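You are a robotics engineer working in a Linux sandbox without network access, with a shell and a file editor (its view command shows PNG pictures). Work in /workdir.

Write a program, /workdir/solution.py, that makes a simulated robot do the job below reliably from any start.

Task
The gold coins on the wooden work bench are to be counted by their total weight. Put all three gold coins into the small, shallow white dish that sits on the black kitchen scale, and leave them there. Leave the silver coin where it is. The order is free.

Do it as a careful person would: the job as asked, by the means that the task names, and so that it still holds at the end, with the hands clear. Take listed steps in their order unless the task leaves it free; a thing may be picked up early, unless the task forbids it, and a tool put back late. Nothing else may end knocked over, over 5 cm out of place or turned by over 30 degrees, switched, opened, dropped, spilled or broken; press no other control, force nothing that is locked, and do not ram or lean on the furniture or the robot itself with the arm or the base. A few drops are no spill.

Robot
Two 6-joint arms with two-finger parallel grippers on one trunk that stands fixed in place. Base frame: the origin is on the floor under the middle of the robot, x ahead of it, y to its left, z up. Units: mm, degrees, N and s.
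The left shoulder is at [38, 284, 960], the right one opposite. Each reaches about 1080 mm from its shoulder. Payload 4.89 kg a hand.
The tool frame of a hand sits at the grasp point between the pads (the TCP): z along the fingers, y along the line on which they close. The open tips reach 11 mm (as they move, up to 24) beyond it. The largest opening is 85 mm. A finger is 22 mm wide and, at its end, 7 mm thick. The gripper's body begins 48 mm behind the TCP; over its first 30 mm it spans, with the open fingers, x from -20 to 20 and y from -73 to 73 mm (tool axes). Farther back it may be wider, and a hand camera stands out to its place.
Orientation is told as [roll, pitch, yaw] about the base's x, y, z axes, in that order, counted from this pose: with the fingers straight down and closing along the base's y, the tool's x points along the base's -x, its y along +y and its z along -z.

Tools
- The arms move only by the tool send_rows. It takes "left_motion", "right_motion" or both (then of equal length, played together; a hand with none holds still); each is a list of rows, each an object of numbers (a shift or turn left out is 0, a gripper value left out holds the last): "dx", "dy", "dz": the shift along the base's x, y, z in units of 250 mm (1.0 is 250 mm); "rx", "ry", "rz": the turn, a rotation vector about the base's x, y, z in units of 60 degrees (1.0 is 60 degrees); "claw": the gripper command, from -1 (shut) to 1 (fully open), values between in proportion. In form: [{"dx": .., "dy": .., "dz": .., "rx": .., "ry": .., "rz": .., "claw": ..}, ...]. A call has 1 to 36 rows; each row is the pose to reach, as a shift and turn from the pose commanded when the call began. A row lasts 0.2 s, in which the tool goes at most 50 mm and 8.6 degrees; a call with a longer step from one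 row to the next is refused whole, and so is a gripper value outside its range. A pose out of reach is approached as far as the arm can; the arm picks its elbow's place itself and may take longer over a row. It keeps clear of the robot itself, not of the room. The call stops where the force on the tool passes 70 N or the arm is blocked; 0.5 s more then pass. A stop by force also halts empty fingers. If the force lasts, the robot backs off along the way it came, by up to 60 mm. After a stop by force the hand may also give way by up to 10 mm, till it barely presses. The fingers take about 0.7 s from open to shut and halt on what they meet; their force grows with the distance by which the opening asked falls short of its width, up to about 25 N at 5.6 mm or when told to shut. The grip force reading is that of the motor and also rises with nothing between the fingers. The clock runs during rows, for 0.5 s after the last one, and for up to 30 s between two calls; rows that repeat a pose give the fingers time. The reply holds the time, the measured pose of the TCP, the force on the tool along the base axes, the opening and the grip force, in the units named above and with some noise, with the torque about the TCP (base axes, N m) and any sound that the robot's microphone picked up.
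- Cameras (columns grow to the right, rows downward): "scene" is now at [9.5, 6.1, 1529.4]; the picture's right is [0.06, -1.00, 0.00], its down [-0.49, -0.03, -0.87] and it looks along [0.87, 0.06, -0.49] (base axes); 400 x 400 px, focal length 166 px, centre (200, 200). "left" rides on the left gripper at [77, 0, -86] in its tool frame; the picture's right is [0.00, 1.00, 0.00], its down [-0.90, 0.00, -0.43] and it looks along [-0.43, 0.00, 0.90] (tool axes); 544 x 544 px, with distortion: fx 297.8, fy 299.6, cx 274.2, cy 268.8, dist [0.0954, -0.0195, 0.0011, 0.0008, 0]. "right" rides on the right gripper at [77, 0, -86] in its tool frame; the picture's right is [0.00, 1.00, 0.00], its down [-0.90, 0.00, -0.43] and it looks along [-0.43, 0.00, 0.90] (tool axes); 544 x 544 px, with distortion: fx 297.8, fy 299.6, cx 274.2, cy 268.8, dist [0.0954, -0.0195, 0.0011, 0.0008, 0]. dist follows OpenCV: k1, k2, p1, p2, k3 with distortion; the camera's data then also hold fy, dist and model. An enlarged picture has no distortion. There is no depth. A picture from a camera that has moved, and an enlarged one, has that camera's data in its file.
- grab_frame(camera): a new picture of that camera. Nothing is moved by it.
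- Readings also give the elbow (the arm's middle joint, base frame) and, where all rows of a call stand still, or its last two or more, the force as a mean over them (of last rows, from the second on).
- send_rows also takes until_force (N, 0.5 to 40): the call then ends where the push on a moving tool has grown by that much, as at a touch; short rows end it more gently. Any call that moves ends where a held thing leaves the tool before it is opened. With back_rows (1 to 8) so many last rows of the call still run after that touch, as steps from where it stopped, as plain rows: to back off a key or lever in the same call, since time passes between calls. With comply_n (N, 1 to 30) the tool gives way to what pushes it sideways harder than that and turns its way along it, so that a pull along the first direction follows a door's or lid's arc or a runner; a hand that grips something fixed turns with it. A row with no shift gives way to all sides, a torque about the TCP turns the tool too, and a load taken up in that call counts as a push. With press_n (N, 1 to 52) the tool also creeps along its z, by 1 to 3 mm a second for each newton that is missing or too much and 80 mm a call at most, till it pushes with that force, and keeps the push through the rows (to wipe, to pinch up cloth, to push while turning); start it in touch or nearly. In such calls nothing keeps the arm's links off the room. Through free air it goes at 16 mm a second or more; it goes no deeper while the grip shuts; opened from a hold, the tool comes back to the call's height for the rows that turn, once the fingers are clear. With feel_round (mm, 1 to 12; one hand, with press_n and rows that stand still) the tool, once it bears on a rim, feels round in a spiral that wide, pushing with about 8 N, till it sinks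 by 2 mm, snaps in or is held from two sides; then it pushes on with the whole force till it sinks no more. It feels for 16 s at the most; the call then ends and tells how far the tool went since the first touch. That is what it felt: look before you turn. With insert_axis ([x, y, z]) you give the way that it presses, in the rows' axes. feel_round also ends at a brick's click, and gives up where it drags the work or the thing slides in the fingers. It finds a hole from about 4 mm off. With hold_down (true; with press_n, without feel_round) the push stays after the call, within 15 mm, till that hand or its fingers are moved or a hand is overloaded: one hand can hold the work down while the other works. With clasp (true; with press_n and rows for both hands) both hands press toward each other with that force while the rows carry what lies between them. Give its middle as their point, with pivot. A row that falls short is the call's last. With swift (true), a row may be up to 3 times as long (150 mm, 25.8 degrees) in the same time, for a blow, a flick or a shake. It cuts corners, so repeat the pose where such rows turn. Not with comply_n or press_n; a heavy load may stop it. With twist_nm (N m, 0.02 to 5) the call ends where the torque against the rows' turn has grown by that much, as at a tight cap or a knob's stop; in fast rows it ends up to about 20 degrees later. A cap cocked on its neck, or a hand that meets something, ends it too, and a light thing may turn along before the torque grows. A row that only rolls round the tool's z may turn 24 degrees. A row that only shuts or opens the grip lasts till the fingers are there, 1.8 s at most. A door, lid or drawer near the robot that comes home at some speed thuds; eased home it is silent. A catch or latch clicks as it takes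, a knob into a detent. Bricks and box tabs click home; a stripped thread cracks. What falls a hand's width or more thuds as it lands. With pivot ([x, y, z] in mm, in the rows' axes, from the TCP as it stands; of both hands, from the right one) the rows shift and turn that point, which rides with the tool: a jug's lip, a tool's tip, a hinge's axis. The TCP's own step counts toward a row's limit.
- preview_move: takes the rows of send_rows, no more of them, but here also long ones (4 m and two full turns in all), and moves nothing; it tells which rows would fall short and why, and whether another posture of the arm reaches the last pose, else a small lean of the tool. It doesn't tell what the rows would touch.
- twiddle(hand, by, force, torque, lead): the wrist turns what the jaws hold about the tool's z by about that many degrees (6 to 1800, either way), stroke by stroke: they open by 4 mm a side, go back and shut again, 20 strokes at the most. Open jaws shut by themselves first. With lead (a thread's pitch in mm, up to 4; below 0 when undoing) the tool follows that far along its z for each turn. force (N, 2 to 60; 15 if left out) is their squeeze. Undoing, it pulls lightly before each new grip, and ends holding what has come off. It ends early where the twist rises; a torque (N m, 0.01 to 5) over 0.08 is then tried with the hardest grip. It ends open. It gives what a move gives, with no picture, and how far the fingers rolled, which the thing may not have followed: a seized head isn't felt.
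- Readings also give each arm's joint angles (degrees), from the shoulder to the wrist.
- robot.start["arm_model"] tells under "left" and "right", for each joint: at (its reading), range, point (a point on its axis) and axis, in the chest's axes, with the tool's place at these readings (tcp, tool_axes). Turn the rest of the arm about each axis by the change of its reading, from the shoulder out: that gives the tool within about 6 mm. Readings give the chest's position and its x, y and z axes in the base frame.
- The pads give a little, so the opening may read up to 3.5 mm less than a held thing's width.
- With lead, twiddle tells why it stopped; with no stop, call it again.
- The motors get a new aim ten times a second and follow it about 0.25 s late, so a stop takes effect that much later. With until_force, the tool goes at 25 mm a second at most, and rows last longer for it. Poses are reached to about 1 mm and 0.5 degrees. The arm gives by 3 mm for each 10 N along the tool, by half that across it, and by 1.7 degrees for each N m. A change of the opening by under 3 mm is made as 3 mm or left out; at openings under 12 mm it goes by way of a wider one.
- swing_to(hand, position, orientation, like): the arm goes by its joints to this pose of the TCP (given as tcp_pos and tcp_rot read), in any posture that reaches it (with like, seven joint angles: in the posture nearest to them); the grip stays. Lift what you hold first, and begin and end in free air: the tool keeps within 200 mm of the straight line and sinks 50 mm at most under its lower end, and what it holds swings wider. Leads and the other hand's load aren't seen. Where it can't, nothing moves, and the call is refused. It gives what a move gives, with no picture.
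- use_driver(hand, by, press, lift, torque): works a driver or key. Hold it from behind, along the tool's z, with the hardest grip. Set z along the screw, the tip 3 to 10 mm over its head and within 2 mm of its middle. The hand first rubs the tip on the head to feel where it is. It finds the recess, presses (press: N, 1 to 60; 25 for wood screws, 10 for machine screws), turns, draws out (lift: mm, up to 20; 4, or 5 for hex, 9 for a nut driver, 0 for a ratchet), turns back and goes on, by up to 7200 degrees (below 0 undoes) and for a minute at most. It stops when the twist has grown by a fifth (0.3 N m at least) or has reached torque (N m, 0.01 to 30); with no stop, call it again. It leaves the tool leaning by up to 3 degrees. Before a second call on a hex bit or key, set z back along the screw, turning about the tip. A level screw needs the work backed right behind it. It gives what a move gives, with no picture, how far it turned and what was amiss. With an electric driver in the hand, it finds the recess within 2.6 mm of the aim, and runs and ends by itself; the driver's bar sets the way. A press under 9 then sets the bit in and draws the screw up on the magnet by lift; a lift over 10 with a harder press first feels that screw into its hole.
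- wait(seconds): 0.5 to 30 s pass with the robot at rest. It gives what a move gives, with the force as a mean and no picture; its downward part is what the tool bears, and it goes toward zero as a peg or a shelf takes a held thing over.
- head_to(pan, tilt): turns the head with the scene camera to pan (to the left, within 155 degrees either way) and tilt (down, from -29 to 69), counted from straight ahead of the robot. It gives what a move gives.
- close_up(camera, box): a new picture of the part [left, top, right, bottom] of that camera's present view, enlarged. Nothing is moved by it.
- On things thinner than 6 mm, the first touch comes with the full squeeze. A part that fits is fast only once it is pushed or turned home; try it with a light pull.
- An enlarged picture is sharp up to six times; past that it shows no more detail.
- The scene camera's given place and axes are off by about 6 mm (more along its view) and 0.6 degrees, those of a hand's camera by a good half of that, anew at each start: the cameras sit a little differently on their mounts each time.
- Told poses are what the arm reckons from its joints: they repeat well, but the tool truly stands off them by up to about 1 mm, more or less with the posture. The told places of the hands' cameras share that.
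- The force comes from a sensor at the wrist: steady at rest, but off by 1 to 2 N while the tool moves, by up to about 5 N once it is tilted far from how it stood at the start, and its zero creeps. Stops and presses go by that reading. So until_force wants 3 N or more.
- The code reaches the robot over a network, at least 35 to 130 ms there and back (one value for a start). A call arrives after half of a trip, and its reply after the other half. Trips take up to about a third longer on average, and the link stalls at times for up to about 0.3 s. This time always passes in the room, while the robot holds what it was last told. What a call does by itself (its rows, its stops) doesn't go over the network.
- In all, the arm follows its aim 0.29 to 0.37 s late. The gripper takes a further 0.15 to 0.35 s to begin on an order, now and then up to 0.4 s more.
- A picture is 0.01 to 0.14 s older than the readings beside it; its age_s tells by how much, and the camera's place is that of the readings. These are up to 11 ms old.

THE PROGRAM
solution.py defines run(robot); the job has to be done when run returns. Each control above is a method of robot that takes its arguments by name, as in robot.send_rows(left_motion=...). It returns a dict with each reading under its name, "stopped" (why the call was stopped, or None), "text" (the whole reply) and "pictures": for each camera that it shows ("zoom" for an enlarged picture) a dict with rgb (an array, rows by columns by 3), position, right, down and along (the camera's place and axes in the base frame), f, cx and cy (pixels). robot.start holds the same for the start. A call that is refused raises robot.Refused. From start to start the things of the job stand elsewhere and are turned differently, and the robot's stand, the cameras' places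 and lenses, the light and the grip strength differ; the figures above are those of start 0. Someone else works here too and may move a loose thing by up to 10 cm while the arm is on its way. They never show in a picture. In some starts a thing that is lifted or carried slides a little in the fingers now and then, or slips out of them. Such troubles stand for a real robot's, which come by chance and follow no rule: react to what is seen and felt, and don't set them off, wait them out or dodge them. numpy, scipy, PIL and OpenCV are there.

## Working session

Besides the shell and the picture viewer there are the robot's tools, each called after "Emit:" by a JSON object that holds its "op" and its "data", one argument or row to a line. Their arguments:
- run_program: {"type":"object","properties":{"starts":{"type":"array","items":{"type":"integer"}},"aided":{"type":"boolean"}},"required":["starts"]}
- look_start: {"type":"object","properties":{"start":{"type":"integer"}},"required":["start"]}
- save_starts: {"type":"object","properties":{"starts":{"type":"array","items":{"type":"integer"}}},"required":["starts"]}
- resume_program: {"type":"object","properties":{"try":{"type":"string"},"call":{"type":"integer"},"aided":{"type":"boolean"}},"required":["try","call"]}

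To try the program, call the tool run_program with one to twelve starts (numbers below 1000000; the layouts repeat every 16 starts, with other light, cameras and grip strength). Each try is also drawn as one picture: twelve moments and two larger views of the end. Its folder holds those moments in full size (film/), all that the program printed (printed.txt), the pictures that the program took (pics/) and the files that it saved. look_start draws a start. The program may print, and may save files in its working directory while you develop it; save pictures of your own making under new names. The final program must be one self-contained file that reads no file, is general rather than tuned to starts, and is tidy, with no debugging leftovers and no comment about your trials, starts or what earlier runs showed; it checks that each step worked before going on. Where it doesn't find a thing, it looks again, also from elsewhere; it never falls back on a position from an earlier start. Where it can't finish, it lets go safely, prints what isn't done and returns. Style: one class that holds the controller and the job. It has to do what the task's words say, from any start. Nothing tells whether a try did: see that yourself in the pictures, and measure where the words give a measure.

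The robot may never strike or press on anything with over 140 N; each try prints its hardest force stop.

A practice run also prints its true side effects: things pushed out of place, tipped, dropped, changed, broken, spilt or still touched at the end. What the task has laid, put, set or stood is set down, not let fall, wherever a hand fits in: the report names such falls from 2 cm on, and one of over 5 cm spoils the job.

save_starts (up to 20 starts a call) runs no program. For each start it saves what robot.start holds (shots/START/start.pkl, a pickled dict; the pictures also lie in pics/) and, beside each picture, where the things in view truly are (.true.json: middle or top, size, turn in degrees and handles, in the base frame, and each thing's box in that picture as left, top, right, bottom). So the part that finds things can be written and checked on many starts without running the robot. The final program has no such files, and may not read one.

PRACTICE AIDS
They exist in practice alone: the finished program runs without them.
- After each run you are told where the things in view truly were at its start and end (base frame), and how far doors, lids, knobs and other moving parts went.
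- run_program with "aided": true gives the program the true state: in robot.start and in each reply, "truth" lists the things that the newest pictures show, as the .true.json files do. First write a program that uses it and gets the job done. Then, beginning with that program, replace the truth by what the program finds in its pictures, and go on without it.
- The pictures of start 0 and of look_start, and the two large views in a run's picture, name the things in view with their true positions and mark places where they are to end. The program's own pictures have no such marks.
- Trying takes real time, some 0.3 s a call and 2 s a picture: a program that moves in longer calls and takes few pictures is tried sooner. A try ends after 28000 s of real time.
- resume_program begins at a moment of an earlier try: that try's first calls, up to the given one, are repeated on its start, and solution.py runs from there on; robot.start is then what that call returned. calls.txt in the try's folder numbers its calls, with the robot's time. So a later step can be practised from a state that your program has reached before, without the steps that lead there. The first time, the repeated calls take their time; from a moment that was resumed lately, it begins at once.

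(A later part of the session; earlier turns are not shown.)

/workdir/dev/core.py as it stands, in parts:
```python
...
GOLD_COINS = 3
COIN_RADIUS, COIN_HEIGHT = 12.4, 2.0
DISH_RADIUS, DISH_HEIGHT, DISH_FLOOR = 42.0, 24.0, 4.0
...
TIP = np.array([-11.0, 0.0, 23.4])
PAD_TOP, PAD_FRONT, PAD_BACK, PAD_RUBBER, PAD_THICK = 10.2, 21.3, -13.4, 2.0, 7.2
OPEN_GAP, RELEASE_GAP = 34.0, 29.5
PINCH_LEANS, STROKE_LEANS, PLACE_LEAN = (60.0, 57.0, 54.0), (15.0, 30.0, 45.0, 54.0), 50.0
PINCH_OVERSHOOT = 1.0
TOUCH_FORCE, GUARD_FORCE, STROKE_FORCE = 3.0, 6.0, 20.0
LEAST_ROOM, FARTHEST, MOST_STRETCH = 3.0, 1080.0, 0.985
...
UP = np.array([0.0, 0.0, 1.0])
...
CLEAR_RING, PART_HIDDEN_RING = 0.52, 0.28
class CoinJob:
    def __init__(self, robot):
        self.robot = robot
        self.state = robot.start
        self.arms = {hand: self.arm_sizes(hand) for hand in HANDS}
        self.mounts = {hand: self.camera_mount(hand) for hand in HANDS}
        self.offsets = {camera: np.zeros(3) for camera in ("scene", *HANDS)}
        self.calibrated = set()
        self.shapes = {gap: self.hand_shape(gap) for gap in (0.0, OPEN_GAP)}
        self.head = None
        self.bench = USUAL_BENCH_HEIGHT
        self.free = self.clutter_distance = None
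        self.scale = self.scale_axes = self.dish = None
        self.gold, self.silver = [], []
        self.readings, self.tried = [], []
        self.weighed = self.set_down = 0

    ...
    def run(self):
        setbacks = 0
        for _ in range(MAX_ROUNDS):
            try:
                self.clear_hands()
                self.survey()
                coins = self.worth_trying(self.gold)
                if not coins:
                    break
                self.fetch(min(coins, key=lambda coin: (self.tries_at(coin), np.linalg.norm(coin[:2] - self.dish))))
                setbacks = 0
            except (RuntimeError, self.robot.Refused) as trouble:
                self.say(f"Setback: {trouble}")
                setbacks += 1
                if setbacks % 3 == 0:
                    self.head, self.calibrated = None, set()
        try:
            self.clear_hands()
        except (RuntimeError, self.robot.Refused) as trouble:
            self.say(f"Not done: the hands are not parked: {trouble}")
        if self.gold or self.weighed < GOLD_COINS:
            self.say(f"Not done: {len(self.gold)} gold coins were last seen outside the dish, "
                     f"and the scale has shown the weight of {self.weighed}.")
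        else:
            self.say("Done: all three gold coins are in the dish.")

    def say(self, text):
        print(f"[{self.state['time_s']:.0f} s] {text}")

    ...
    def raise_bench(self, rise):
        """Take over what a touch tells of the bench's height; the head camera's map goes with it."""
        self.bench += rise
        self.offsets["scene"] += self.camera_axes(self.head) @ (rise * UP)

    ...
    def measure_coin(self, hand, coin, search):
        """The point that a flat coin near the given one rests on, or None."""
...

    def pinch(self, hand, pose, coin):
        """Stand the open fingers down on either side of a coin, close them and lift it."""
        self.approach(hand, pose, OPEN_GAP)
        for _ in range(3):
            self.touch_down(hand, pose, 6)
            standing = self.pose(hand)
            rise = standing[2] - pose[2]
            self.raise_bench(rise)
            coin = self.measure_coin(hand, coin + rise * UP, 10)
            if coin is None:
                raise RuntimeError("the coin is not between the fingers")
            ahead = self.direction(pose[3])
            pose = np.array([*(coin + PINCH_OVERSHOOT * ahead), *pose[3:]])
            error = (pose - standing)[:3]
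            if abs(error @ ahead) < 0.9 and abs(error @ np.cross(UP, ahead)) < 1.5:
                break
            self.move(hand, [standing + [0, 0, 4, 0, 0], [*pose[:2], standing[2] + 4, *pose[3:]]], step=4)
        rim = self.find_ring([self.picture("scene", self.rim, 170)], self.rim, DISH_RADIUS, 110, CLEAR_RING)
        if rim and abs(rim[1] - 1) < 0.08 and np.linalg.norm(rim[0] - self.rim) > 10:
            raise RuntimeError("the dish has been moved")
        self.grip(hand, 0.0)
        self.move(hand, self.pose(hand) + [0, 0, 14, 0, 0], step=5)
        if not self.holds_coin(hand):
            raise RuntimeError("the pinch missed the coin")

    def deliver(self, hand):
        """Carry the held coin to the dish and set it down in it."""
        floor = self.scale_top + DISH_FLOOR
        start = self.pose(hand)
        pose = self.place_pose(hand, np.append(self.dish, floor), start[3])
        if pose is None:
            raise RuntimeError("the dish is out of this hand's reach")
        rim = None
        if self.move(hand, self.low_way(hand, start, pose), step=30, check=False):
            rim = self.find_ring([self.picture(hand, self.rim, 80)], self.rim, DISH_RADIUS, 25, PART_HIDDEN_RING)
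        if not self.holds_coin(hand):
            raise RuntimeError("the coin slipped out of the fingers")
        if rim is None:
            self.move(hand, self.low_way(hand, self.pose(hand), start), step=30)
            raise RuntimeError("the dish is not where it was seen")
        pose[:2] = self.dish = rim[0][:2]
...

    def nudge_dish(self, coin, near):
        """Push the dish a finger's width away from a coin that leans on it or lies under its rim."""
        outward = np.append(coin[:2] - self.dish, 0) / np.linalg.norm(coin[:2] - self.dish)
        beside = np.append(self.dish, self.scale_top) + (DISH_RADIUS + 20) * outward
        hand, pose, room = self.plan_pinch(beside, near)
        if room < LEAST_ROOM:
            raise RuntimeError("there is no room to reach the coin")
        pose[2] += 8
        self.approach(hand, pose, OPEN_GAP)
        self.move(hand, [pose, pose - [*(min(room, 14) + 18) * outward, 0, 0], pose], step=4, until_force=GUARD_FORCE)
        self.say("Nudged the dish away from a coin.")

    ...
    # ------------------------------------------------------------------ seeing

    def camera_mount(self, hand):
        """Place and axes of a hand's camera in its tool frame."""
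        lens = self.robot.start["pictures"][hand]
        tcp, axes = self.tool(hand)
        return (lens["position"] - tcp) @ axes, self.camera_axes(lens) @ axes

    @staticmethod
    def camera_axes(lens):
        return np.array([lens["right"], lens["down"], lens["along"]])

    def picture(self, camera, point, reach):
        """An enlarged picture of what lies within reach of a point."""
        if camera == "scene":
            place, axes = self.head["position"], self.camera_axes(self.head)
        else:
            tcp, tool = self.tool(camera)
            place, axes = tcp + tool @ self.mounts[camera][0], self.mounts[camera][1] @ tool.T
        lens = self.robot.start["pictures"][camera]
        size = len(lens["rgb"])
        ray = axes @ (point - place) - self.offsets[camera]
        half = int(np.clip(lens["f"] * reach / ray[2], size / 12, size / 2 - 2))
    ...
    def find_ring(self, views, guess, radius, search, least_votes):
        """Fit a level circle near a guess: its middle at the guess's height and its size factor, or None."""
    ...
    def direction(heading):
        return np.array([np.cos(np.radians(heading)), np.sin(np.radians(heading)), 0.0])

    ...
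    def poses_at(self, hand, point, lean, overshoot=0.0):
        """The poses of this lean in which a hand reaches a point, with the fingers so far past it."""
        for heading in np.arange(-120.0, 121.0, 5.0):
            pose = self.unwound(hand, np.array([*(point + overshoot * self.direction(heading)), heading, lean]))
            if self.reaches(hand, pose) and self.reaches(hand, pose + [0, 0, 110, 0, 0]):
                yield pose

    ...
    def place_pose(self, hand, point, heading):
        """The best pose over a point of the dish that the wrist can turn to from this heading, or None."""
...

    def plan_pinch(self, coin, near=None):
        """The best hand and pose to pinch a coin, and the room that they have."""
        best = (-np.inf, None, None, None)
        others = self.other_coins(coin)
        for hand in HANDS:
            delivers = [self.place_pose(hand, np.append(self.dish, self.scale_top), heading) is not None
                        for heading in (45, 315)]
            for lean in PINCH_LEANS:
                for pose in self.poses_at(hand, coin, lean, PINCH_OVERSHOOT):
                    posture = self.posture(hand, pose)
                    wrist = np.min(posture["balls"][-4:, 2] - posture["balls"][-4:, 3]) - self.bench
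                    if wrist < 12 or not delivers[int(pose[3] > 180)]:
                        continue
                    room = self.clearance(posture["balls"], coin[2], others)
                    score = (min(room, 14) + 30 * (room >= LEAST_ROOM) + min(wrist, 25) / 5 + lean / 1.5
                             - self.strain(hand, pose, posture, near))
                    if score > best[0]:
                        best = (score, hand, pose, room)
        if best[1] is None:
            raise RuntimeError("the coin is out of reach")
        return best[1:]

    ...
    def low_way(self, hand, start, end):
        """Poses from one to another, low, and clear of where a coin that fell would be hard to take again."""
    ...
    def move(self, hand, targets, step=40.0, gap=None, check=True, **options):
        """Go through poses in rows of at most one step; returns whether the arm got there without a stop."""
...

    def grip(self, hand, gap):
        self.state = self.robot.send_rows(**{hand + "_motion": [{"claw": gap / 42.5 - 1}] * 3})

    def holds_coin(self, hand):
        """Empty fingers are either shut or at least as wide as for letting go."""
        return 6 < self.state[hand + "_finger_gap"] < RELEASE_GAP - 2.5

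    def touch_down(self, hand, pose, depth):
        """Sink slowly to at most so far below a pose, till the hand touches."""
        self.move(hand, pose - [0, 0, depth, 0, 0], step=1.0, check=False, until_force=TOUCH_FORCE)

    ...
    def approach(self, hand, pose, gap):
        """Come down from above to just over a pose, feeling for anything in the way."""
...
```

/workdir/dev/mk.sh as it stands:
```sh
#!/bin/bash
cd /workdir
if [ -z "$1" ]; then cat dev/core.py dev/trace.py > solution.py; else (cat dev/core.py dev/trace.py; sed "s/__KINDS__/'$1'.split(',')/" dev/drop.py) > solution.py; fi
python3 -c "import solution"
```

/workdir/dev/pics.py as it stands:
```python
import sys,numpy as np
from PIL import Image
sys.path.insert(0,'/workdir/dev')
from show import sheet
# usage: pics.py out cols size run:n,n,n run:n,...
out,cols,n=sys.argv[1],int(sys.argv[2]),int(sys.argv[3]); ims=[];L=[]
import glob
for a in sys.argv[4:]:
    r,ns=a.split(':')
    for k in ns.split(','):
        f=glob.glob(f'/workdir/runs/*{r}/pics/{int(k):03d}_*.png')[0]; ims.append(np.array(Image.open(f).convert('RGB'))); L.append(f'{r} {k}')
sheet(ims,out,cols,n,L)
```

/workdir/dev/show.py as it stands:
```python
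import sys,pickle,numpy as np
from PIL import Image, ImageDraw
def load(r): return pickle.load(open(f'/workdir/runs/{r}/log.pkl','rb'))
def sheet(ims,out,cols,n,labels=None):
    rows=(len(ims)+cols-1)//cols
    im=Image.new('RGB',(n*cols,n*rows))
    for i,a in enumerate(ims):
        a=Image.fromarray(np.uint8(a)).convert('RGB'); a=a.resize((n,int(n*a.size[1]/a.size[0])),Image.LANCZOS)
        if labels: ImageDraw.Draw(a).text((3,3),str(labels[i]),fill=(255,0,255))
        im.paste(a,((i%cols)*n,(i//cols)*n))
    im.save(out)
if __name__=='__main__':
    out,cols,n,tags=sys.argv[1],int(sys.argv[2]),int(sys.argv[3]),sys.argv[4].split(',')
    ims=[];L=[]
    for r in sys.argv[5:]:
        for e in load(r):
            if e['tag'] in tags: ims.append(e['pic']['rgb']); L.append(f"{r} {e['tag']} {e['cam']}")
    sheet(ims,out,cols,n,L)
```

```bash
cd /workdir && python3 - <<'E'
s=open('dev/core.py').read()
def rep(a,b):
    global s
    assert s.count(a)==1,(s.count(a),a)
    s=s.replace(a,b)
def between(a,b,new):
    global s
    i=s.index(a); k=s.index(b,i); s=s[:i]+new+s[k:]
rep("OPEN_GAP, RELEASE_GAP = 34.0, 29.5","OPEN_GAP, RELEASE_GAP, PINCH_GAP = 34.0, 29.5, 19.0")
rep("PINCH_OVERSHOOT = 1.0\n","")
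between('    def pinch(self','    def nudge_dish','''    def pinch(self, hand, pose, coin):
        """Stand the open fingers down on either side of a coin, close them and lift it.

        The pads meet the coin's edge only along a few millimetres, so they are placed to a fraction of one.
        They close just enough for a firm hold, since a hard squeeze could shoot the coin away.
        """
        self.approach(hand, pose, OPEN_GAP)
        ahead = self.direction(pose[3])
        for _ in range(5):
            self.touch_down(hand, pose, 6)
            standing = self.pose(hand)
            self.raise_bench(standing[2] - pose[2])
            coin = self.measure_coin(hand, np.append(coin[:2], standing[2]), 10)
            if coin is None:
                raise RuntimeError("the coin is not between the fingers")
            pose = np.array([*(coin + self.overshoot(pose[4]) * ahead), *pose[3:]])
            error = (pose - standing)[:3]
            if abs(error @ ahead) < 0.55 and abs(error @ np.cross(UP, ahead)) < 1.5:
                break
            self.move(hand, [standing + [0, 0, 3, 0, 0], pose + [0, 0, 3, 0, 0]], step=4)
        else:
            raise RuntimeError("the fingers could not be placed at the coin")
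        rim = self.find_ring([self.picture("scene", self.rim, 170)], self.rim, DISH_RADIUS, 110, CLEAR_RING)
        if rim and abs(rim[1] - 1) < 0.08 and np.linalg.norm(rim[0] - self.rim) > 10:
            raise RuntimeError("the dish has been moved")
        self.grip(hand, PINCH_GAP)
        self.move(hand, self.pose(hand) + [0, 0, 14, 0, 0], step=5, check=False)
        self.check_hold(hand)

    def check_hold(self, hand):
        if not self.holds_coin(hand):
            self.slipped_in += np.linalg.norm(self.pose(hand)[:2] - self.dish) < DISH_RADIUS
            self.grip(hand, RELEASE_GAP)
            raise RuntimeError("the coin slipped out of the fingers")

    def deliver(self, hand):
        """Carry the held coin to the dish and set it down in it."""
        floor = self.scale_top + DISH_FLOOR
        start = self.pose(hand)
        pose = self.place_pose(hand, np.append(self.dish, floor), start[3])
        if pose is None:
            raise RuntimeError("the dish is out of this hand's reach")
        rim = None
        if self.move(hand, self.low_way(hand, start, pose), step=30, check=False):
            rim = self.find_ring([self.picture(hand, self.rim, 80)], self.rim, DISH_RADIUS, 25, PART_HIDDEN_RING)
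        self.check_hold(hand)
        if rim is None:
            self.move(hand, self.low_way(hand, self.pose(hand), start), step=30)
            raise RuntimeError("the dish is not where it was seen")
        pose[:2] = self.dish = rim[0][:2]
        if self.move(hand, [[*pose[:2], *self.pose(hand)[2:]], pose + [0, 0, 18, 0, 0]], step=10, check=False):
            pile = COIN_HEIGHT * min(self.weighed, GOLD_COINS - len(self.gold))
            self.move(hand, pose + [0, 0, pile + 3.5, 0, 0], step=2.5, check=False, until_force=TOUCH_FORCE)
        self.check_hold(hand)
        self.grip(hand, RELEASE_GAP)
        self.move(hand, self.pose(hand) + [0, 0, 60, 0, 0], step=15)
        self.set_down += 1
        self.say("Set a gold coin down in the dish.")

''')
rep("self.weighed = self.set_down = 0","self.weighed = self.set_down = self.slipped_in = 0")
between('        if self.gold or self.weighed < GOLD_COINS:','        else:\n            self.say("Done','''        counted = min(self.weighed, self.set_down + self.slipped_in)
        if self.gold or counted < GOLD_COINS:
            self.say(f"Not done: {len(self.gold)} gold coins were last seen outside the dish, "
                     f"and {counted} were counted into it.")
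''')
rep("self.poses_at(hand, coin, lean, PINCH_OVERSHOOT)","self.poses_at(hand, coin, lean, self.overshoot(lean))")
rep('''    def plan_pinch(self''','''    @staticmethod
    def overshoot(lean):
        """How far past a coin's middle the fingers' lower corner stands when their pads are centred on its edge."""
        slope = np.tan(np.radians(lean))
        return PAD_INSET + COIN_HEIGHT / 2 * (slope - 1 / slope)

    def plan_pinch(self''')
rep("PAD_TOP, PAD_FRONT, PAD_BACK, PAD_RUBBER, PAD_THICK = 10.2, 21.3, -13.4, 2.0, 7.2","PAD_TOP, PAD_FRONT, PAD_BACK, PAD_RUBBER, PAD_THICK, PAD_INSET = 10.2, 21.3, -13.4, 2.0, 7.2, 0.55")
between('    def grip(self','    def touch_down','''    def grip(self, hand, gap):
        self.state = self.robot.send_rows(**{hand + "_motion": [{"claw": gap / 42.5 - 1}] * 6})

    def holds_coin(self, hand):
        return abs(self.state[hand + "_finger_gap"] - 2 * COIN_RADIUS) < 2.4

''')
open('dev/core.py','w').write(s)
E
awk 'length>120{print FILENAME": "FNR": "length}' dev/core.py; dev/mk.sh front,behind,coin,button
```

```text
(no output)
```

Emit:
{"op": "run_program", "data": {
  "starts": [104,111,114,125,128,116],
  "aided": true
}}

```text
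start 104: the program ran to its end; ended at 283 s after 185 calls; force stops 0; side effects: none; picture: runs/025_start104/film.png
truly, at the start (base frame, mm): coin middle [680.0, -232.0, 801.0], turned 164.0 degrees; cake dish top [870.0, 17.0, 822.0], turned -90.0 degrees; coin middle [714.0, 136.0, 801.0], turned -113.0 degrees; coin middle [847.0, -326.0, 801.0], turned 124.0 degrees
truly, at the end (base frame, mm): coin middle [868.0, 16.0, 825.0], turned -12.0 degrees; cake dish top [870.0, 17.0, 822.0], turned -90.0 degrees; coin middle [869.0, 18.0, 823.0], turned -113.0 degrees; coin middle [870.0, 18.0, 827.0], turned 125.0 degrees
truly, parts that move: tea spoon drawer slides from 0 (shut) to 328 (open) mm: 0 at the start, 0 to 0 on the way, 0 at the end; cup sealer power switch turns from -10 (shut) to 10 (open) degrees: -10 at the start, -10 to -10 on the way, -10 at the end; cup sealer lever turns from 0 (shut) to 44 (open) degrees: -0 at the start, -0 to -0 on the way, -0 at the end; cake press lever turns from 0 (shut) to 44 (open) degrees: -0 at the start, -0 to -0 on the way, -0 at the end; sesame mill drawer slides from 0 (shut) to 74 (open) mm: 0 at the start, 0 to 0 on the way, 0 at the end; kitchen scale tare button slides from 0 (shut) to 2 (open) mm: -0 at the start, -0 to -0 on the way, -0 at the end; pastry tool drawer slides from 0 (shut) to 328 (open) mm: 0 at the start, 0 to 0 on the way, 0 at the end; noodle press crank turns from 0 (shut) to 360 (open) degrees: 0 at the start, 0 to 0 on the way, 0 at the end
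[40 s] DROP coin at [-67, 262] z832
[46 s]   lies [-65, 264] z803 tilt0 r277 e179 seen [0, -1, -3] w0
[78 s] DROP button at [-71, -62] z836
[85 s]   lies [-73, -66] z821 tilt7 r114 e-19 seen [2, 1, -3] w1
[116 s] Set a gold coin down in the dish.
[140 s] DROP front at [-117, 45] z831
[166 s] DROP front at [-126, 6] z832
[172 s]   lies [-126, 7] z801 tilt180 r146 e16 seen [1, 1, -1] w1
[192 s] Slid a coin into the open.
[222 s] Set a gold coin down in the dish.
[247 s] DROP button at [-64, -72] z836
[253 s]   lies [-63, -72] z819 tilt0 r110 e-13 seen [-1, 0, -1] w3
[278 s] Set a gold coin down in the dish.
[283 s] Done: all three gold coins are in the dish.

start 111: the program ran to its end; ended at 429 s after 248 calls; force stops 0; side effects: none; picture: runs/025_start111/film.png
truly, at the start (base frame, mm): coin middle [753.0, -80.0, 801.0], turned 15.0 degrees; cake dish top [870.0, 41.0, 822.0], turned -90.0 degrees; coin middle [779.0, 188.0, 801.0], turned -175.0 degrees; coin middle [869.0, -114.0, 801.0], turned -174.0 degrees; coin middle [790.0, 311.0, 801.0], turned -90.0 degrees; stiff noodle dough bar middle [950.0, 410.0, 821.0], turned -86.0 degrees
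truly, at the end (base frame, mm): cake dish top [870.0, 41.0, 822.0], turned -90.0 degrees; coin middle [871.0, 39.0, 827.0], turned -131.0 degrees
truly, parts that move: kitchen scale tare button slides from 0 (shut) to 2 (open) mm: -0 at the start, -0 to -0 on the way, -0 at the end; tea spoon drawer slides from 0 (shut) to 328 (open) mm: 0 at the start, 0 to 0 on the way, 0 at the end; cup sealer power switch turns from -10 (shut) to 10 (open) degrees: -10 at the start, -10 to -10 on the way, -10 at the end; cake press lever turns from 0 (shut) to 44 (open) degrees: -0 at the start, -0 to -0 on the way, -0 at the end; clip drawer slides from 0 (shut) to 328 (open) mm: 0 at the start, 0 to 0 on the way, 0 at the end; cup sealer lever turns from 0 (shut) to 44 (open) degrees: -0 at the start, -0 to -0 on the way, -0 at the end; sesame mill drawer slides from 0 (shut) to 74 (open) mm: 0 at the start, 0 to 0 on the way, 0 at the end; pastry tool drawer slides from 0 (shut) to 328 (open) mm: 0 at the start, 0 to 0 on the way, 0 at the end
[52 s] DROP behind at [74, -9] z855
[59 s]   lies [75, -9] z819 tilt0 r56 e-35 seen [-170, -113, -19] w1
[81 s] DROP behind at [69, -16] z856
[88 s]   lies [75, -7] z819 tilt0 r55 e-35 seen [11, -31, -1] w2
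[116 s] Set a gold coin down in the dish.
[146 s] DROP button at [-54, -85] z836
[166 s]   lies [-54, -86] z812 tilt74 r115 e1 seen [131, 80, 6] w2
[184 s] Setback: there is no room to reach the coin
[194 s]   lies [-54, -86] z812 tilt74 r115 e1 seen [131, 80, 6] w2
[218 s] Slid a coin into the open.
[223 s]   lies [-56, -86] z812 tilt73 r115 e1 seen [140, 43, 6] w2
[253 s] DROP button at [-52, -81] z836
[260 s]   lies [-47, -78] z823 tilt18 r104 e-7 seen [1, -6, -6] w3
[287 s] Setback: the coin slipped out of the fingers
[291 s]   lies [-52, -85] z803 tilt172 r113 e0 seen [-3, -14, -3] w1
[331 s] Slid a coin into the open.
[335 s]   lies [-66, -111] z803 tilt173 r141 e26 seen [1, -3, -3] w1
[368 s] Set a gold coin down in the dish.
[390 s] DROP button at [-66, -89] z835
[397 s]   lies [-63, -108] z801 tilt180 r137 e23 seen [0, -2, -1] w2
[424 s] Set a gold coin down in the dish.
[428 s] Done: all three gold coins are in the dish.

start 114: the program ran to its end; ended at 418 s after 237 calls; force stops 0; side effects: none; picture: runs/025_start114/film.png
truly, at the start (base frame, mm): coin middle [745.0, -63.0, 801.0], turned 90.0 degrees; cake dish top [870.0, 149.0, 822.0], turned -90.0 degrees; coin middle [739.0, 386.0, 801.0], turned -33.0 degrees; coin middle [869.0, -95.0, 801.0], turned 131.0 degrees
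truly, at the end (base frame, mm): coin middle [869.0, 148.0, 823.0], turned 45.0 degrees; cake dish top [870.0, 149.0, 822.0], turned -90.0 degrees; coin middle [868.0, 147.0, 825.0], turned 12.0 degrees
truly, parts that move: kitchen scale tare button slides from 0 (shut) to 2 (open) mm: -0 at the start, -0 to -0 on the way, -0 at the end; tea spoon drawer slides from 0 (shut) to 328 (open) mm: 0 at the start, 0 to 0 on the way, 0 at the end; cake press lever turns from 0 (shut) to 44 (open) degrees: -0 at the start, -0 to -0 on the way, -0 at the end; pastry tool drawer slides from 0 (shut) to 328 (open) mm: 0 at the start, 0 to 0 on the way, 0 at the end; cup sealer power switch turns from -10 (shut) to 10 (open) degrees: -10 at the start, -10 to -10 on the way, -10 at the end; cup sealer lever turns from 0 (shut) to 44 (open) degrees: -0 at the start, -0 to -0 on the way, -0 at the end; sesame mill drawer slides from 0 (shut) to 74 (open) mm: 0 at the start, 0 to 0 on the way, 0 at the end; clip drawer slides from 0 (shut) to 328 (open) mm: 0 at the start, 0 to 0 on the way, 0 at the end
[43 s] DROP behind at [70, -28] z857
[50 s]   lies [69, -27] z819 tilt0 r58 e-41 seen [1, -2, -1] w1
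[91 s] Slid a coin into the open.
[95 s]   lies [76, -57] z819 tilt0 r82 e-28 seen [0, 0, -1] w1
[122 s] DROP behind at [70, -29] z856
[130 s]   lies [69, -30] z819 tilt0 r59 e-41 seen [3, -5, -2] w1
[160 s] Setback: the coin slipped out of the fingers
[192 s] Set a gold coin down in the dish.
[219 s] DROP button at [-62, -43] z835
[226 s]   lies [-63, -43] z819 tilt0 r93 e-42 seen [-1, 0, -1] w3
[245 s] DROP coin at [75, -23] z854
[252 s]   lies [76, -27] z821 tilt0 r64 e-34 seen [4, -2, -3] w3
[279 s] Slid a coin into the open.
[285 s]   lies [85, -45] z819 tilt0 r81 e-25 seen [1, 2, -1] w3
[310 s] Set a gold coin down in the dish.
[335 s] DROP behind at [65, -32] z855
[342 s]   lies [65, -31] z819 tilt0 r56 e-45 seen [3, -6, -2] w3
[371 s] Slid a coin into the open.
[376 s]   lies [82, -58] z819 tilt0 r87 e-27 seen [0, 1, -2] w3
[414 s] Set a gold coin down in the dish.
[418 s] Done: all three gold coins are in the dish.

start 125: the program ran to its end; ended at 327 s after 201 calls; force stops 0; side effects: none; picture: runs/025_start125/film.png
truly, at the start (base frame, mm): coin middle [822.0, -180.0, 801.0], turned 111.0 degrees; cake dish top [870.0, 76.0, 822.0], turned -90.0 degrees; coin middle [703.0, 203.0, 801.0], turned -149.0 degrees; coin middle [838.0, -268.0, 801.0], turned 141.0 degrees; kitchen scale tare button middle [764.0, 21.0, 819.0], slid to -0.0 (shut 0.0, open 2.0); coin middle [790.0, 346.0, 801.0], turned -90.0 degrees
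truly, at the end (base frame, mm): coin middle [869.0, 74.0, 825.0], turned 112.0 degrees; cake dish top [870.0, 76.0, 822.0], turned -90.0 degrees; coin middle [868.0, 77.0, 823.0], turned -144.0 degrees
truly, parts that move: kitchen scale tare button slides from 0 (shut) to 2 (open) mm: -0 at the start, -0 to -0 on the way, -0 at the end; tea spoon drawer slides from 0 (shut) to 328 (open) mm: 0 at the start, 0 to 0 on the way, 0 at the end; cup sealer power switch turns from -10 (shut) to 10 (open) degrees: -10 at the start, -10 to -10 on the way, -10 at the end; cake press lever turns from 0 (shut) to 44 (open) degrees: -0 at the start, -0 to -0 on the way, -0 at the end; pastry tool drawer slides from 0 (shut) to 328 (open) mm: 0 at the start, 0 to 0 on the way, 0 at the end; clip drawer slides from 0 (shut) to 328 (open) mm: 0 at the start, 0 to 0 on the way, 0 at the end; cup sealer lever turns from 0 (shut) to 44 (open) degrees: -0 at the start, -0 to -0 on the way, -0 at the end; sesame mill drawer slides from 0 (shut) to 74 (open) mm: 0 at the start, 0 to 0 on the way, 0 at the end
[44 s] DROP button at [-65, -54] z836
[51 s]   lies [-64, -56] z819 tilt0 r101 e-29 seen [1, 0, -1] w1
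[88 s] Setback: stopped in row 16 (right hand): the held thing left the tool; the commanded pose is now the measured one
[121 s] Set a gold coin down in the dish.
[150 s] DROP button at [-51, -37] z848
[157 s]   lies [-51, -36] z819 tilt0 r80 e-49 seen [2, -1, -3] w2
[179 s] DROP front at [-118, 48] z832
[186 s]   lies [-127, 48] z801 tilt0 r154 e17 seen [1, 1, -1] w1
[207 s] Slid a coin into the open.
[212 s]   lies [-155, 63] z801 tilt0 r186 e45 seen [3, 2, -1] w1
[240 s] Set a gold coin down in the dish.
[265 s] Setback: stopped in row 9 (right hand): the held thing left the tool; the commanded pose is now the measured one
[288 s] Setback: the coin slipped out of the fingers
[322 s] Set a gold coin down in the dish.
[326 s] Done: all three gold coins are in the dish.

start 128: the program ran to its end; ended at 328 s after 197 calls; force stops 0; side effects: none; picture: runs/025_start128/film.png
truly, at the start (base frame, mm): coin middle [750.0, -134.0, 801.0], turned -146.0 degrees; cake dish top [808.0, 0.0, 822.0], turned -90.0 degrees; coin middle [813.0, 149.0, 801.0], turned 116.0 degrees; coin middle [885.0, -233.0, 801.0], turned 12.0 degrees; kitchen scale tare button middle [702.0, -55.0, 819.0], slid to -0.0 (shut 0.0, open 2.0); coin middle [728.0, 270.0, 801.0], turned -90.0 degrees; sauce dish middle [808.0, 0.0, 830.0], turned -90.0 degrees; kitchen scale middle [788.0, 0.0, 809.0], turned -90.0 degrees; takeaway cup middle [980.0, -390.0, 848.0], turned -90.0 degrees
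truly, at the end (base frame, mm): coin middle [806.0, 0.0, 827.0], turned -151.0 degrees; cake dish top [808.0, 0.0, 822.0], turned -90.0 degrees; coin middle [807.0, -2.0, 825.0], turned 72.0 degrees; coin middle [807.0, 1.0, 823.0], turned 10.0 degrees; coin middle [728.0, 270.0, 801.0], turned -90.0 degrees
truly, parts that move: kitchen scale tare button slides from 0 (shut) to 2 (open) mm: -0 at the start, -0 to -0 on the way, -0 at the end; tea spoon drawer slides from 0 (shut) to 328 (open) mm: 0 at the start, 0 to 0 on the way, 0 at the end; cake press lever turns from 0 (shut) to 44 (open) degrees: -0 at the start, -0 to -0 on the way, -0 at the end; cup sealer power switch turns from -10 (shut) to 10 (open) degrees: -10 at the start, -10 to -10 on the way, -10 at the end; clip drawer slides from 0 (shut) to 328 (open) mm: 0 at the start, 0 to 0 on the way, 0 at the end; cup sealer lever turns from 0 (shut) to 44 (open) degrees: -0 at the start, -0 to -0 on the way, -0 at the end; sesame mill drawer slides from 0 (shut) to 74 (open) mm: 0 at the start, 0 to 0 on the way, 0 at the end; pastry tool drawer slides from 0 (shut) to 328 (open) mm: 0 at the start, 0 to 0 on the way, 0 at the end
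[50 s] DROP coin at [83, -208] z833
[57 s]   lies [82, -210] z801 tilt0 r219 e125 seen [-1, 0, -1] w0
[83 s] DROP coin at [-71, 265] z832
[89 s]   lies [-73, 263] z802 tilt7 r279 e178 seen [2, 1, -2] w0
[117 s] Setback: the dish has been moved
[122 s]   lies [-73, 263] z802 tilt7 r279 e178 seen [2, 1, -2] w0
[150 s] Set a gold coin down in the dish.
[181 s] DROP coin at [-45, 254] z832
[187 s]   lies [-46, 249] z801 tilt0 r258 e164 seen [1, 1, -1] w1
[212 s] DROP button at [-68, -24] z837
[218 s]   lies [-69, -26] z819 tilt0 r93 e-41 seen [1, -1, -1] w2
[257 s] Set a gold coin down in the dish.
[291 s] DROP button at [-50, -43] z850
[297 s]   lies [-50, -43] z819 tilt0 r82 e-42 seen [0, -1, -1] w4
[323 s] Set a gold coin down in the dish.
[328 s] Done: all three gold coins are in the dish.

start 116: the program ran to its end; ended at 152 s after 83 calls; force stops 0; side effects: none; picture: runs/025_start116/film.png
truly, at the start (base frame, mm): coin middle [613.0, -113.0, 801.0], turned 10.0 degrees; cake dish top [752.0, 50.0, 822.0], turned -90.0 degrees; coin middle [736.0, 271.0, 801.0], turned -165.0 degrees; coin middle [786.0, -209.0, 801.0], turned 67.0 degrees; coin middle [672.0, 320.0, 801.0], turned -90.0 degrees; sauce dish middle [752.0, 50.0, 830.0], turned -90.0 degrees; kitchen scale tare button middle [646.0, -5.0, 819.0], slid to -0.0 (shut 0.0, open 2.0); kitchen scale middle [732.0, 50.0, 809.0], turned -90.0 degrees; stiff noodle dough bar middle [900.0, 360.0, 821.0], turned -86.0 degrees
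truly, at the end (base frame, mm): coin middle [808.0, 44.0, 819.0], turned 6.0 degrees; cake dish top [752.0, 50.0, 822.0], turned -90.0 degrees; coin middle [802.0, 65.0, 820.0], turned -163.0 degrees; coin middle [751.0, 50.0, 823.0], turned 69.0 degrees; coin middle [672.0, 320.0, 801.0], turned -90.0 degrees
truly, parts that move: kitchen scale tare button slides from 0 (shut) to 2 (open) mm: -0 at the start, -0 to -0 on the way, -0 at the end; tea spoon drawer slides from 0 (shut) to 328 (open) mm: 0 at the start, 0 to 0 on the way, 0 at the end; cup sealer power switch turns from -10 (shut) to 10 (open) degrees: -10 at the start, -10 to -10 on the way, -10 at the end; cake press lever turns from 0 (shut) to 44 (open) degrees: -0 at the start, -0 to -0 on the way, -0 at the end; clip drawer slides from 0 (shut) to 328 (open) mm: 0 at the start, 0 to 0 on the way, 0 at the end; pastry tool drawer slides from 0 (shut) to 328 (open) mm: 0 at the start, 0 to 0 on the way, 0 at the end; noodle press crank turns from 0 (shut) to 360 (open) degrees: 0 at the start, 0 to 0 on the way, 0 at the end; cup sealer lever turns from 0 (shut) to 44 (open) degrees: -0 at the start, -0 to -0 on the way, -0 at the end
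[44 s] DROP behind at [80, -7] z856
[52 s]   lies [80, -7] z819 tilt0 r58 e-30 seen [-74, 229, -19] w1
[78 s] DROP behind at [75, 12] z856
[84 s]   lies [74, 14] z820 tilt5 r53 e-36 seen [-16, -274, -20] w2
[112 s] Set a gold coin down in the dish.
[152 s] Not done: 0 gold coins were last seen outside the dish, and 1 were counted into it.
```

```bash
cd /workdir && tail -12 runs/025_start116/notes.txt | cut -c1-150; ls runs/025_start116/pics | grep png | tail -8 | tr '\n' ' '; echo; grep -B6 "has been moved" runs/025_start128/notes.txt | cut -c1-150; echo; grep -B5 "Setback" runs/025_start125/notes.txt | cut -c1-150; grep -c touch runs/025*/notes.txt; grep -c "grip 19" runs/025*/notes.txt; python3 dev/pics.py /tmp/a.png 3 500 025_start116:$(ls runs/025_start116/pics | grep png | tail -6 | cut -c1-3 | paste -sd,)
```

```text
99 grip 19.0 -> 24.8 at [ 785.7 -208.7  800.2  314.9   59.9]
104 ring r42.0 s25 [0.6  0.88 0.99] [750.4  51.1 841.7]
110 grip 29.5 -> 29.5 at [750.5  50.8 829.1 315.3  49.7]
112 SAY Set a gold coin down in the dish.
116 ring r42.0 s100 [0.95 1.   1.02] [750.4  51.3 841.7]
116 ring r42.0 s15 [0.95 1.   1.02] [750.5  51.3 841.7]
121 ring r42.0 s15 [0.95 1.   1.01] [750.9  49.8 841.7]
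131 ring r42.0 s15 [0.97 1.   1.01] [751.1  50.9 841.7]
138 ring r42.0 s15 [0.97 1.   1.  ] [750.3  51.5 841.7]
148 ring r42.0 s15 [0.68 0.68 1.02] [749.4  49.1 841.7]
152 survey bench 799.7 dish [750.4  51.3] gold [] w 3
152 SAY Not done: 0 gold coins were last seen outside the dish, and 1 were counted into it.
079_zoom.png 086_zoom.png 088_zoom.png 089_zoom.png 091_zoom.png 095_zoom.png 099_zoom.png 103_zoom.png 
110 ring r12.4 s10 [0.79 1.   1.  ] [ 868.4 -210.2  802.3]
114 touch right aim [ 869.3 -211.6  800.3  305.    60. ] at [ 868.8 -211.5  800.3  305.3   59.9] stopped in row 6 
114 ring r12.4 s10 [0.78 1.   1.  ] [ 868.4 -210.5  802.3]
117 touch right aim [ 869.3 -211.9  800.3  305.    60. ] at [ 869.5 -211.9  800.   305.1   60.3] stopped in row 6 
117 ring r12.4 s10 [0.77 0.97 1.  ] [ 868.5 -210.6  802. ]
117 ring r42.0 s110 [0.57 0.51 1.  ] [914.8  -9.4 842. ]
117 SAY Setback: the dish has been moved

76 ring r12.4 s10 [0.95 1.   1.  ] [787.4  19.2 817.8]
80 touch right aim [788.9  19.1 815.8 355.   57. ] at [788.9  19.2 815.9 355.2  57. ] stopped in row 6 
80 ring r12.4 s10 [0.94 1.   1.  ] [787.2  19.4 817.9]
80 ring r42.0 s110 [0.81 0.79 1.02] [870.3  75.  839.9]
83 grip 19.0 -> 25.0 at [788.8  19.2 816.4 355.2  57.2]
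88 SAY Setback: stopped in row 16 (right hand): the held thing left the tool; the commanded pose is now the measured one
--
249 ring r12.4 s20 [0.93 0.88 0.99] [ 838.9 -268.7  802.1]
258 touch right aim [ 839.9 -270.   800.1  310.    60. ] at [ 840.3 -269.9  798.   309.9   59.9] stopped in row 12
258 ring r12.4 s10 [0.77 0.99 1.  ] [ 839.  -269.3  800. ]
258 ring r42.0 s110 [0.96 0.92 1.02] [870.5  74.9 840. ]
261 grip 19.0 -> 25.0 at [ 840.2 -269.7  798.4  309.9   59.9]
265 SAY Setback: stopped in row 9 (right hand): the held thing left the tool; the commanded pose is now the measured one
--
282 touch right aim [ 837.4 -210.8  798.   315.    60. ] at [ 837.  -210.4  797.9  315.1   60. ] stopped in row 10
282 ring r12.4 s10 [0.82 0.99 1.  ] [ 835.6 -209.6  799.9]
282 ring r42.0 s110 [0.96 0.93 1.02] [870.5  74.9 839.9]
285 grip 19.0 -> 24.3 at [ 837.2 -211.3  798.8  315.1   60.1]
288 grip 29.5 -> 29.4 at [ 837.5 -210.9  811.9  315.    59.9]
288 SAY Setback: the coin slipped out of the fingers
runs/025_start104/notes.txt:12
runs/025_start111/notes.txt:15
runs/025_start114/notes.txt:14
runs/025_start116/notes.txt:3
runs/025_start125/notes.txt:15
runs/025_start128/notes.txt:13
runs/025_start104/notes.txt:8
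runs/025_start111/notes.txt:9
runs/025_start114/notes.txt:9
runs/025_start116/notes.txt:3
runs/025_start125/notes.txt:9
runs/025_start128/notes.txt:8
```

View /tmp/a.png

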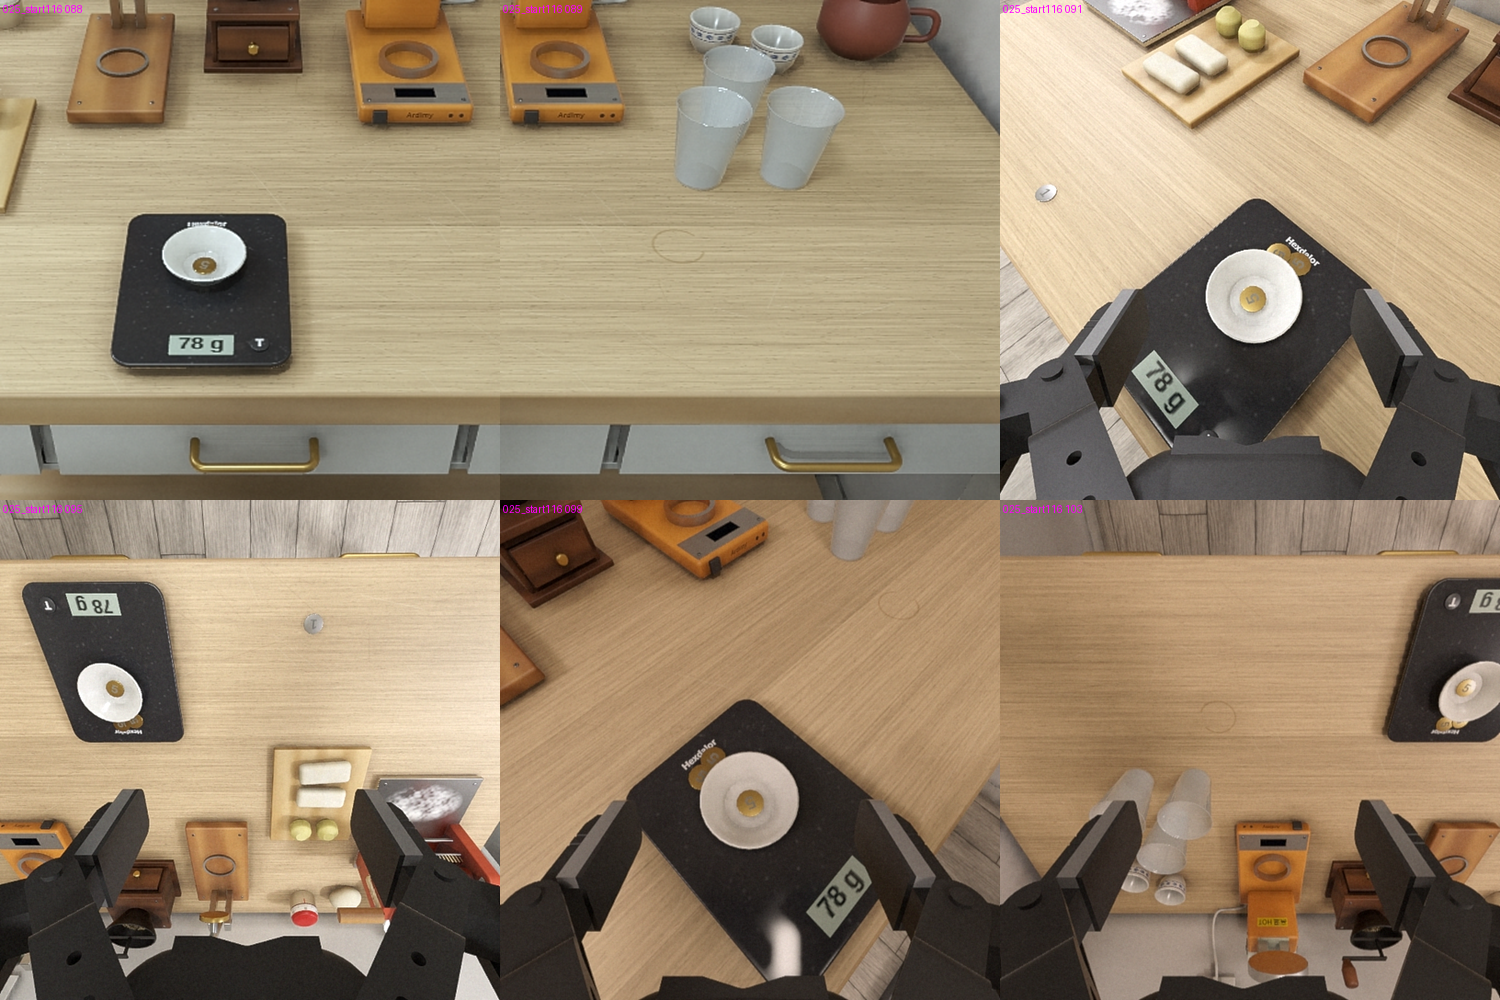

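```bash
cd /workdir && grep -h "touch\|grip 19" runs/025_start125/notes.txt | cut -c1-130; awk '$2>247 && $2<290' runs/025_start125/calls.txt | tr '\n' ';'; python3 - <<'E'
import glob,json,numpy as np
for f in sorted(glob.glob('runs/024_*/recs.json')):
    R=[r for r in json.load(open(f)) if 'err' not in r]
    print(f[9:17],[(r['hand'][0],round(r['z'],1),r['fz'],r['mode'][0],round(r['o'],1),r['g2']) for r in R if r['z']<799.3])
E
cat > solution.py <<'E'
def run(robot):
    s=robot.start
    print(s["text"][s["text"].index("right_tcp_pos"):][:230], s["stopped"], s["text"][-500:])
    r=robot.wait(seconds=1)
    print(r["right_tcp_pos"], r["right_force"])
    for k in range(4):
        r=robot.send_rows(right_motion=[{"dz":1/250}]*3)
        print(r["right_tcp_pos"], r["right_force"], r.get("right_mean force"))
E
```

```text
34 touch left aim [704.9 203.3 800.4  45.   60. ] at [704.9 203.  800.   44.7  60.1] stopped in row 10
38 grip 19.0 -> 25.0 at [704.8 203.  800.3  45.2  60.1]
70 touch right aim [788.8  19.7 818.  355.   57. ] at [787.7  20.1 815.9 354.8  57. ] stopped in row 12
73 touch right aim [788.7  19.3 815.9 355.   57. ] at [789.3  19.2 815.9 355.5  57. ] stopped in row 7 
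76 touch right aim [788.7  19.2 815.9 355.   57. ] at [788.3  19.1 815.8 354.7  57. ] stopped in row 6 
80 touch right aim [788.9  19.1 815.8 355.   57. ] at [788.9  19.2 815.9 355.2  57. ] stopped in row 6 
83 grip 19.0 -> 25.0 at [788.8  19.2 816.4 355.2  57.2]
105 touch right aim [ 822.5 -133.   797.9  315.    60. ] at [ 822.5 -132.7  797.8  315.3   60.2] stopped in row 9 
108 grip 19.0 -> 25.0 at [ 822.4 -132.7  798.2  315.3   60.2]
138 touch right aim [ 824.9 -182.5  797.8  315.    60. ] at [ 825.  -182.5  797.9  315.1   60.1] stopped in row 9 
142 touch right aim [ 824.  -182.4  797.9  315.    60. ] at [ 824.2 -181.8  798.1  314.8   59.9] stopped in row 6 
144 grip 19.0 -> 25.0 at [ 823.9 -182.6  798.4  314.8   59.9]
169 touch left aim [802.   39.8 816.1  25.   60. ] at [801.7  39.9 817.7  24.9  59.8] stopped in row 8 
172 touch left aim [800.5  39.5 817.7  25.   60. ] at [800.7  39.1 818.   25.1  60.2] stopped in row 7 
175 grip 19.0 -> 25.0 at [800.6  38.9 818.5  25.2  60.2]
203 touch right aim [722.3 126.6 802.  365.   54. ] at [722.1 126.9 800.5 364.9  54.3] stopped in row 21
225 touch left aim [699.2 140.7 800.   45.   60. ] at [698.5 140.5 800.1  45.3  60. ] stopped in row 9 
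228 grip 19.0 -> 25.0 at [698.7 141.5 800.5  44.9  60.3]
258 touch right aim [ 839.9 -270.   800.1  310.    60. ] at [ 840.3 -269.9  798.   309.9   59.9] stopped in row 12
261 grip 19.0 -> 25.0 at [ 840.2 -269.7  798.4  309.9   59.9]
282 touch right aim [ 837.4 -210.8  798.   315.    60. ] at [ 837.  -210.4  797.9  315.1   60. ] stopped in row 10
285 grip 19.0 -> 24.3 at [ 837.2 -211.3  798.8  315.1   60.1]
305 touch right aim [ 833.5 -205.3  797.9  315.    60. ] at [ 833.  -205.   797.8  314.8   60. ] stopped in row 10
308 grip 19.0 -> 25.0 at [ 834.  -205.3  798.4  314.8   60. ]
152 249.3 s send_rows;153 249.4 s close_up;154 249.6 s close_up;155 251.4 s send_rows;156 254.5 s send_rows;157 257.5 s send_rows;158 257.6 s close_up;159 257.8 s close_up;160 260.9 s send_rows;161 262.3 s send_rows;162 264.6 s send_rows;163 268.8 s send_rows;164 269.0 s close_up;165 269.1 s close_up;166 269.2 s close_up;167 273.9 s send_rows;168 274.0 s close_up;169 274.2 s close_up;170 276.0 s send_rows;171 279.0 s send_rows;172 281.6 s send_rows;173 281.8 s close_up;174 281.9 s close_up;175 285.0 s send_rows;176 286.4 s send_rows;177 288.4 s send_rows;start104 []
start106 []
start111 []
start114 []
start116 []
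start117 [('l', 799.0, 0.5, 19.0, -1.2, 24.0), ('l', 799.2, 0.6, 22.5, 0.6, 24.9), ('l', 799.2, 0.2, 0.0, 3.5, 24.9), ('l', 799.2, 0.2, 22.5, 2.7, 24.9), ('l', 799.1, 0.6, 0.0, 3.7, 0.0)]
start125 [('r', 798.0, 2.9, 22.5, -0.2, 25.0), ('r', 797.7, 2.3, 0.0, 3.9, 0.0), ('r', 797.7, 2.0, 22.5, -1.7, 24.3), ('r', 797.8, 2.5, 19.0, 3.6, 19.2), ('r', 798.0, 2.5, 19.0, 3.9, 24.0), ('r', 798.0, 2.8, 22.5, 1.8, 25.0), ('r', 797.8, 2.4, 22.5, 1.0, 25.0), ('r', 797.8, 2.1, 0.0, -0.7, 25.0), ('r', 797.9, 2.8, 0.0, 3.6, 0.0), ('r', 797.9, 2.6, 22.5, 4.4, 24.0), ('r', 798.0, 2.4, 22.5, 3.8, 22.1), ('r', 797.8, 2.1, 22.5, 4.3, 24.0), ('r', 797.8, 2.9, 19.0, 4.6, 19.2), ('r', 798.0, 3.0, 19.0, 1.9, 25.0), ('r', 798.0, 2.7, 22.5, 1.3, 25.0), ('r', 797.8, 2.4, 19.0, -1.2, 24.3), ('r', 798.0, 3.3, 0.0, 2.6, 24.3), ('r', 798.0, 2.9, 22.5, 1.3, 25.0), ('r', 798.0, 3.5, 22.5, 2.4, 25.0), ('r', 798.0, 3.0, 0.0, 2.7, 0.0)]
start143 [('r', 799.2, 2.3, 19.0, 3.8, 24.5), ('r', 799.2, 1.8, 0.0, 4.1, 0.0), ('r', 799.2, 2.2, 19.0, 1.5, 24.8), ('r', 799.2, 1.5, 0.0, -1.1, 24.1)]
```

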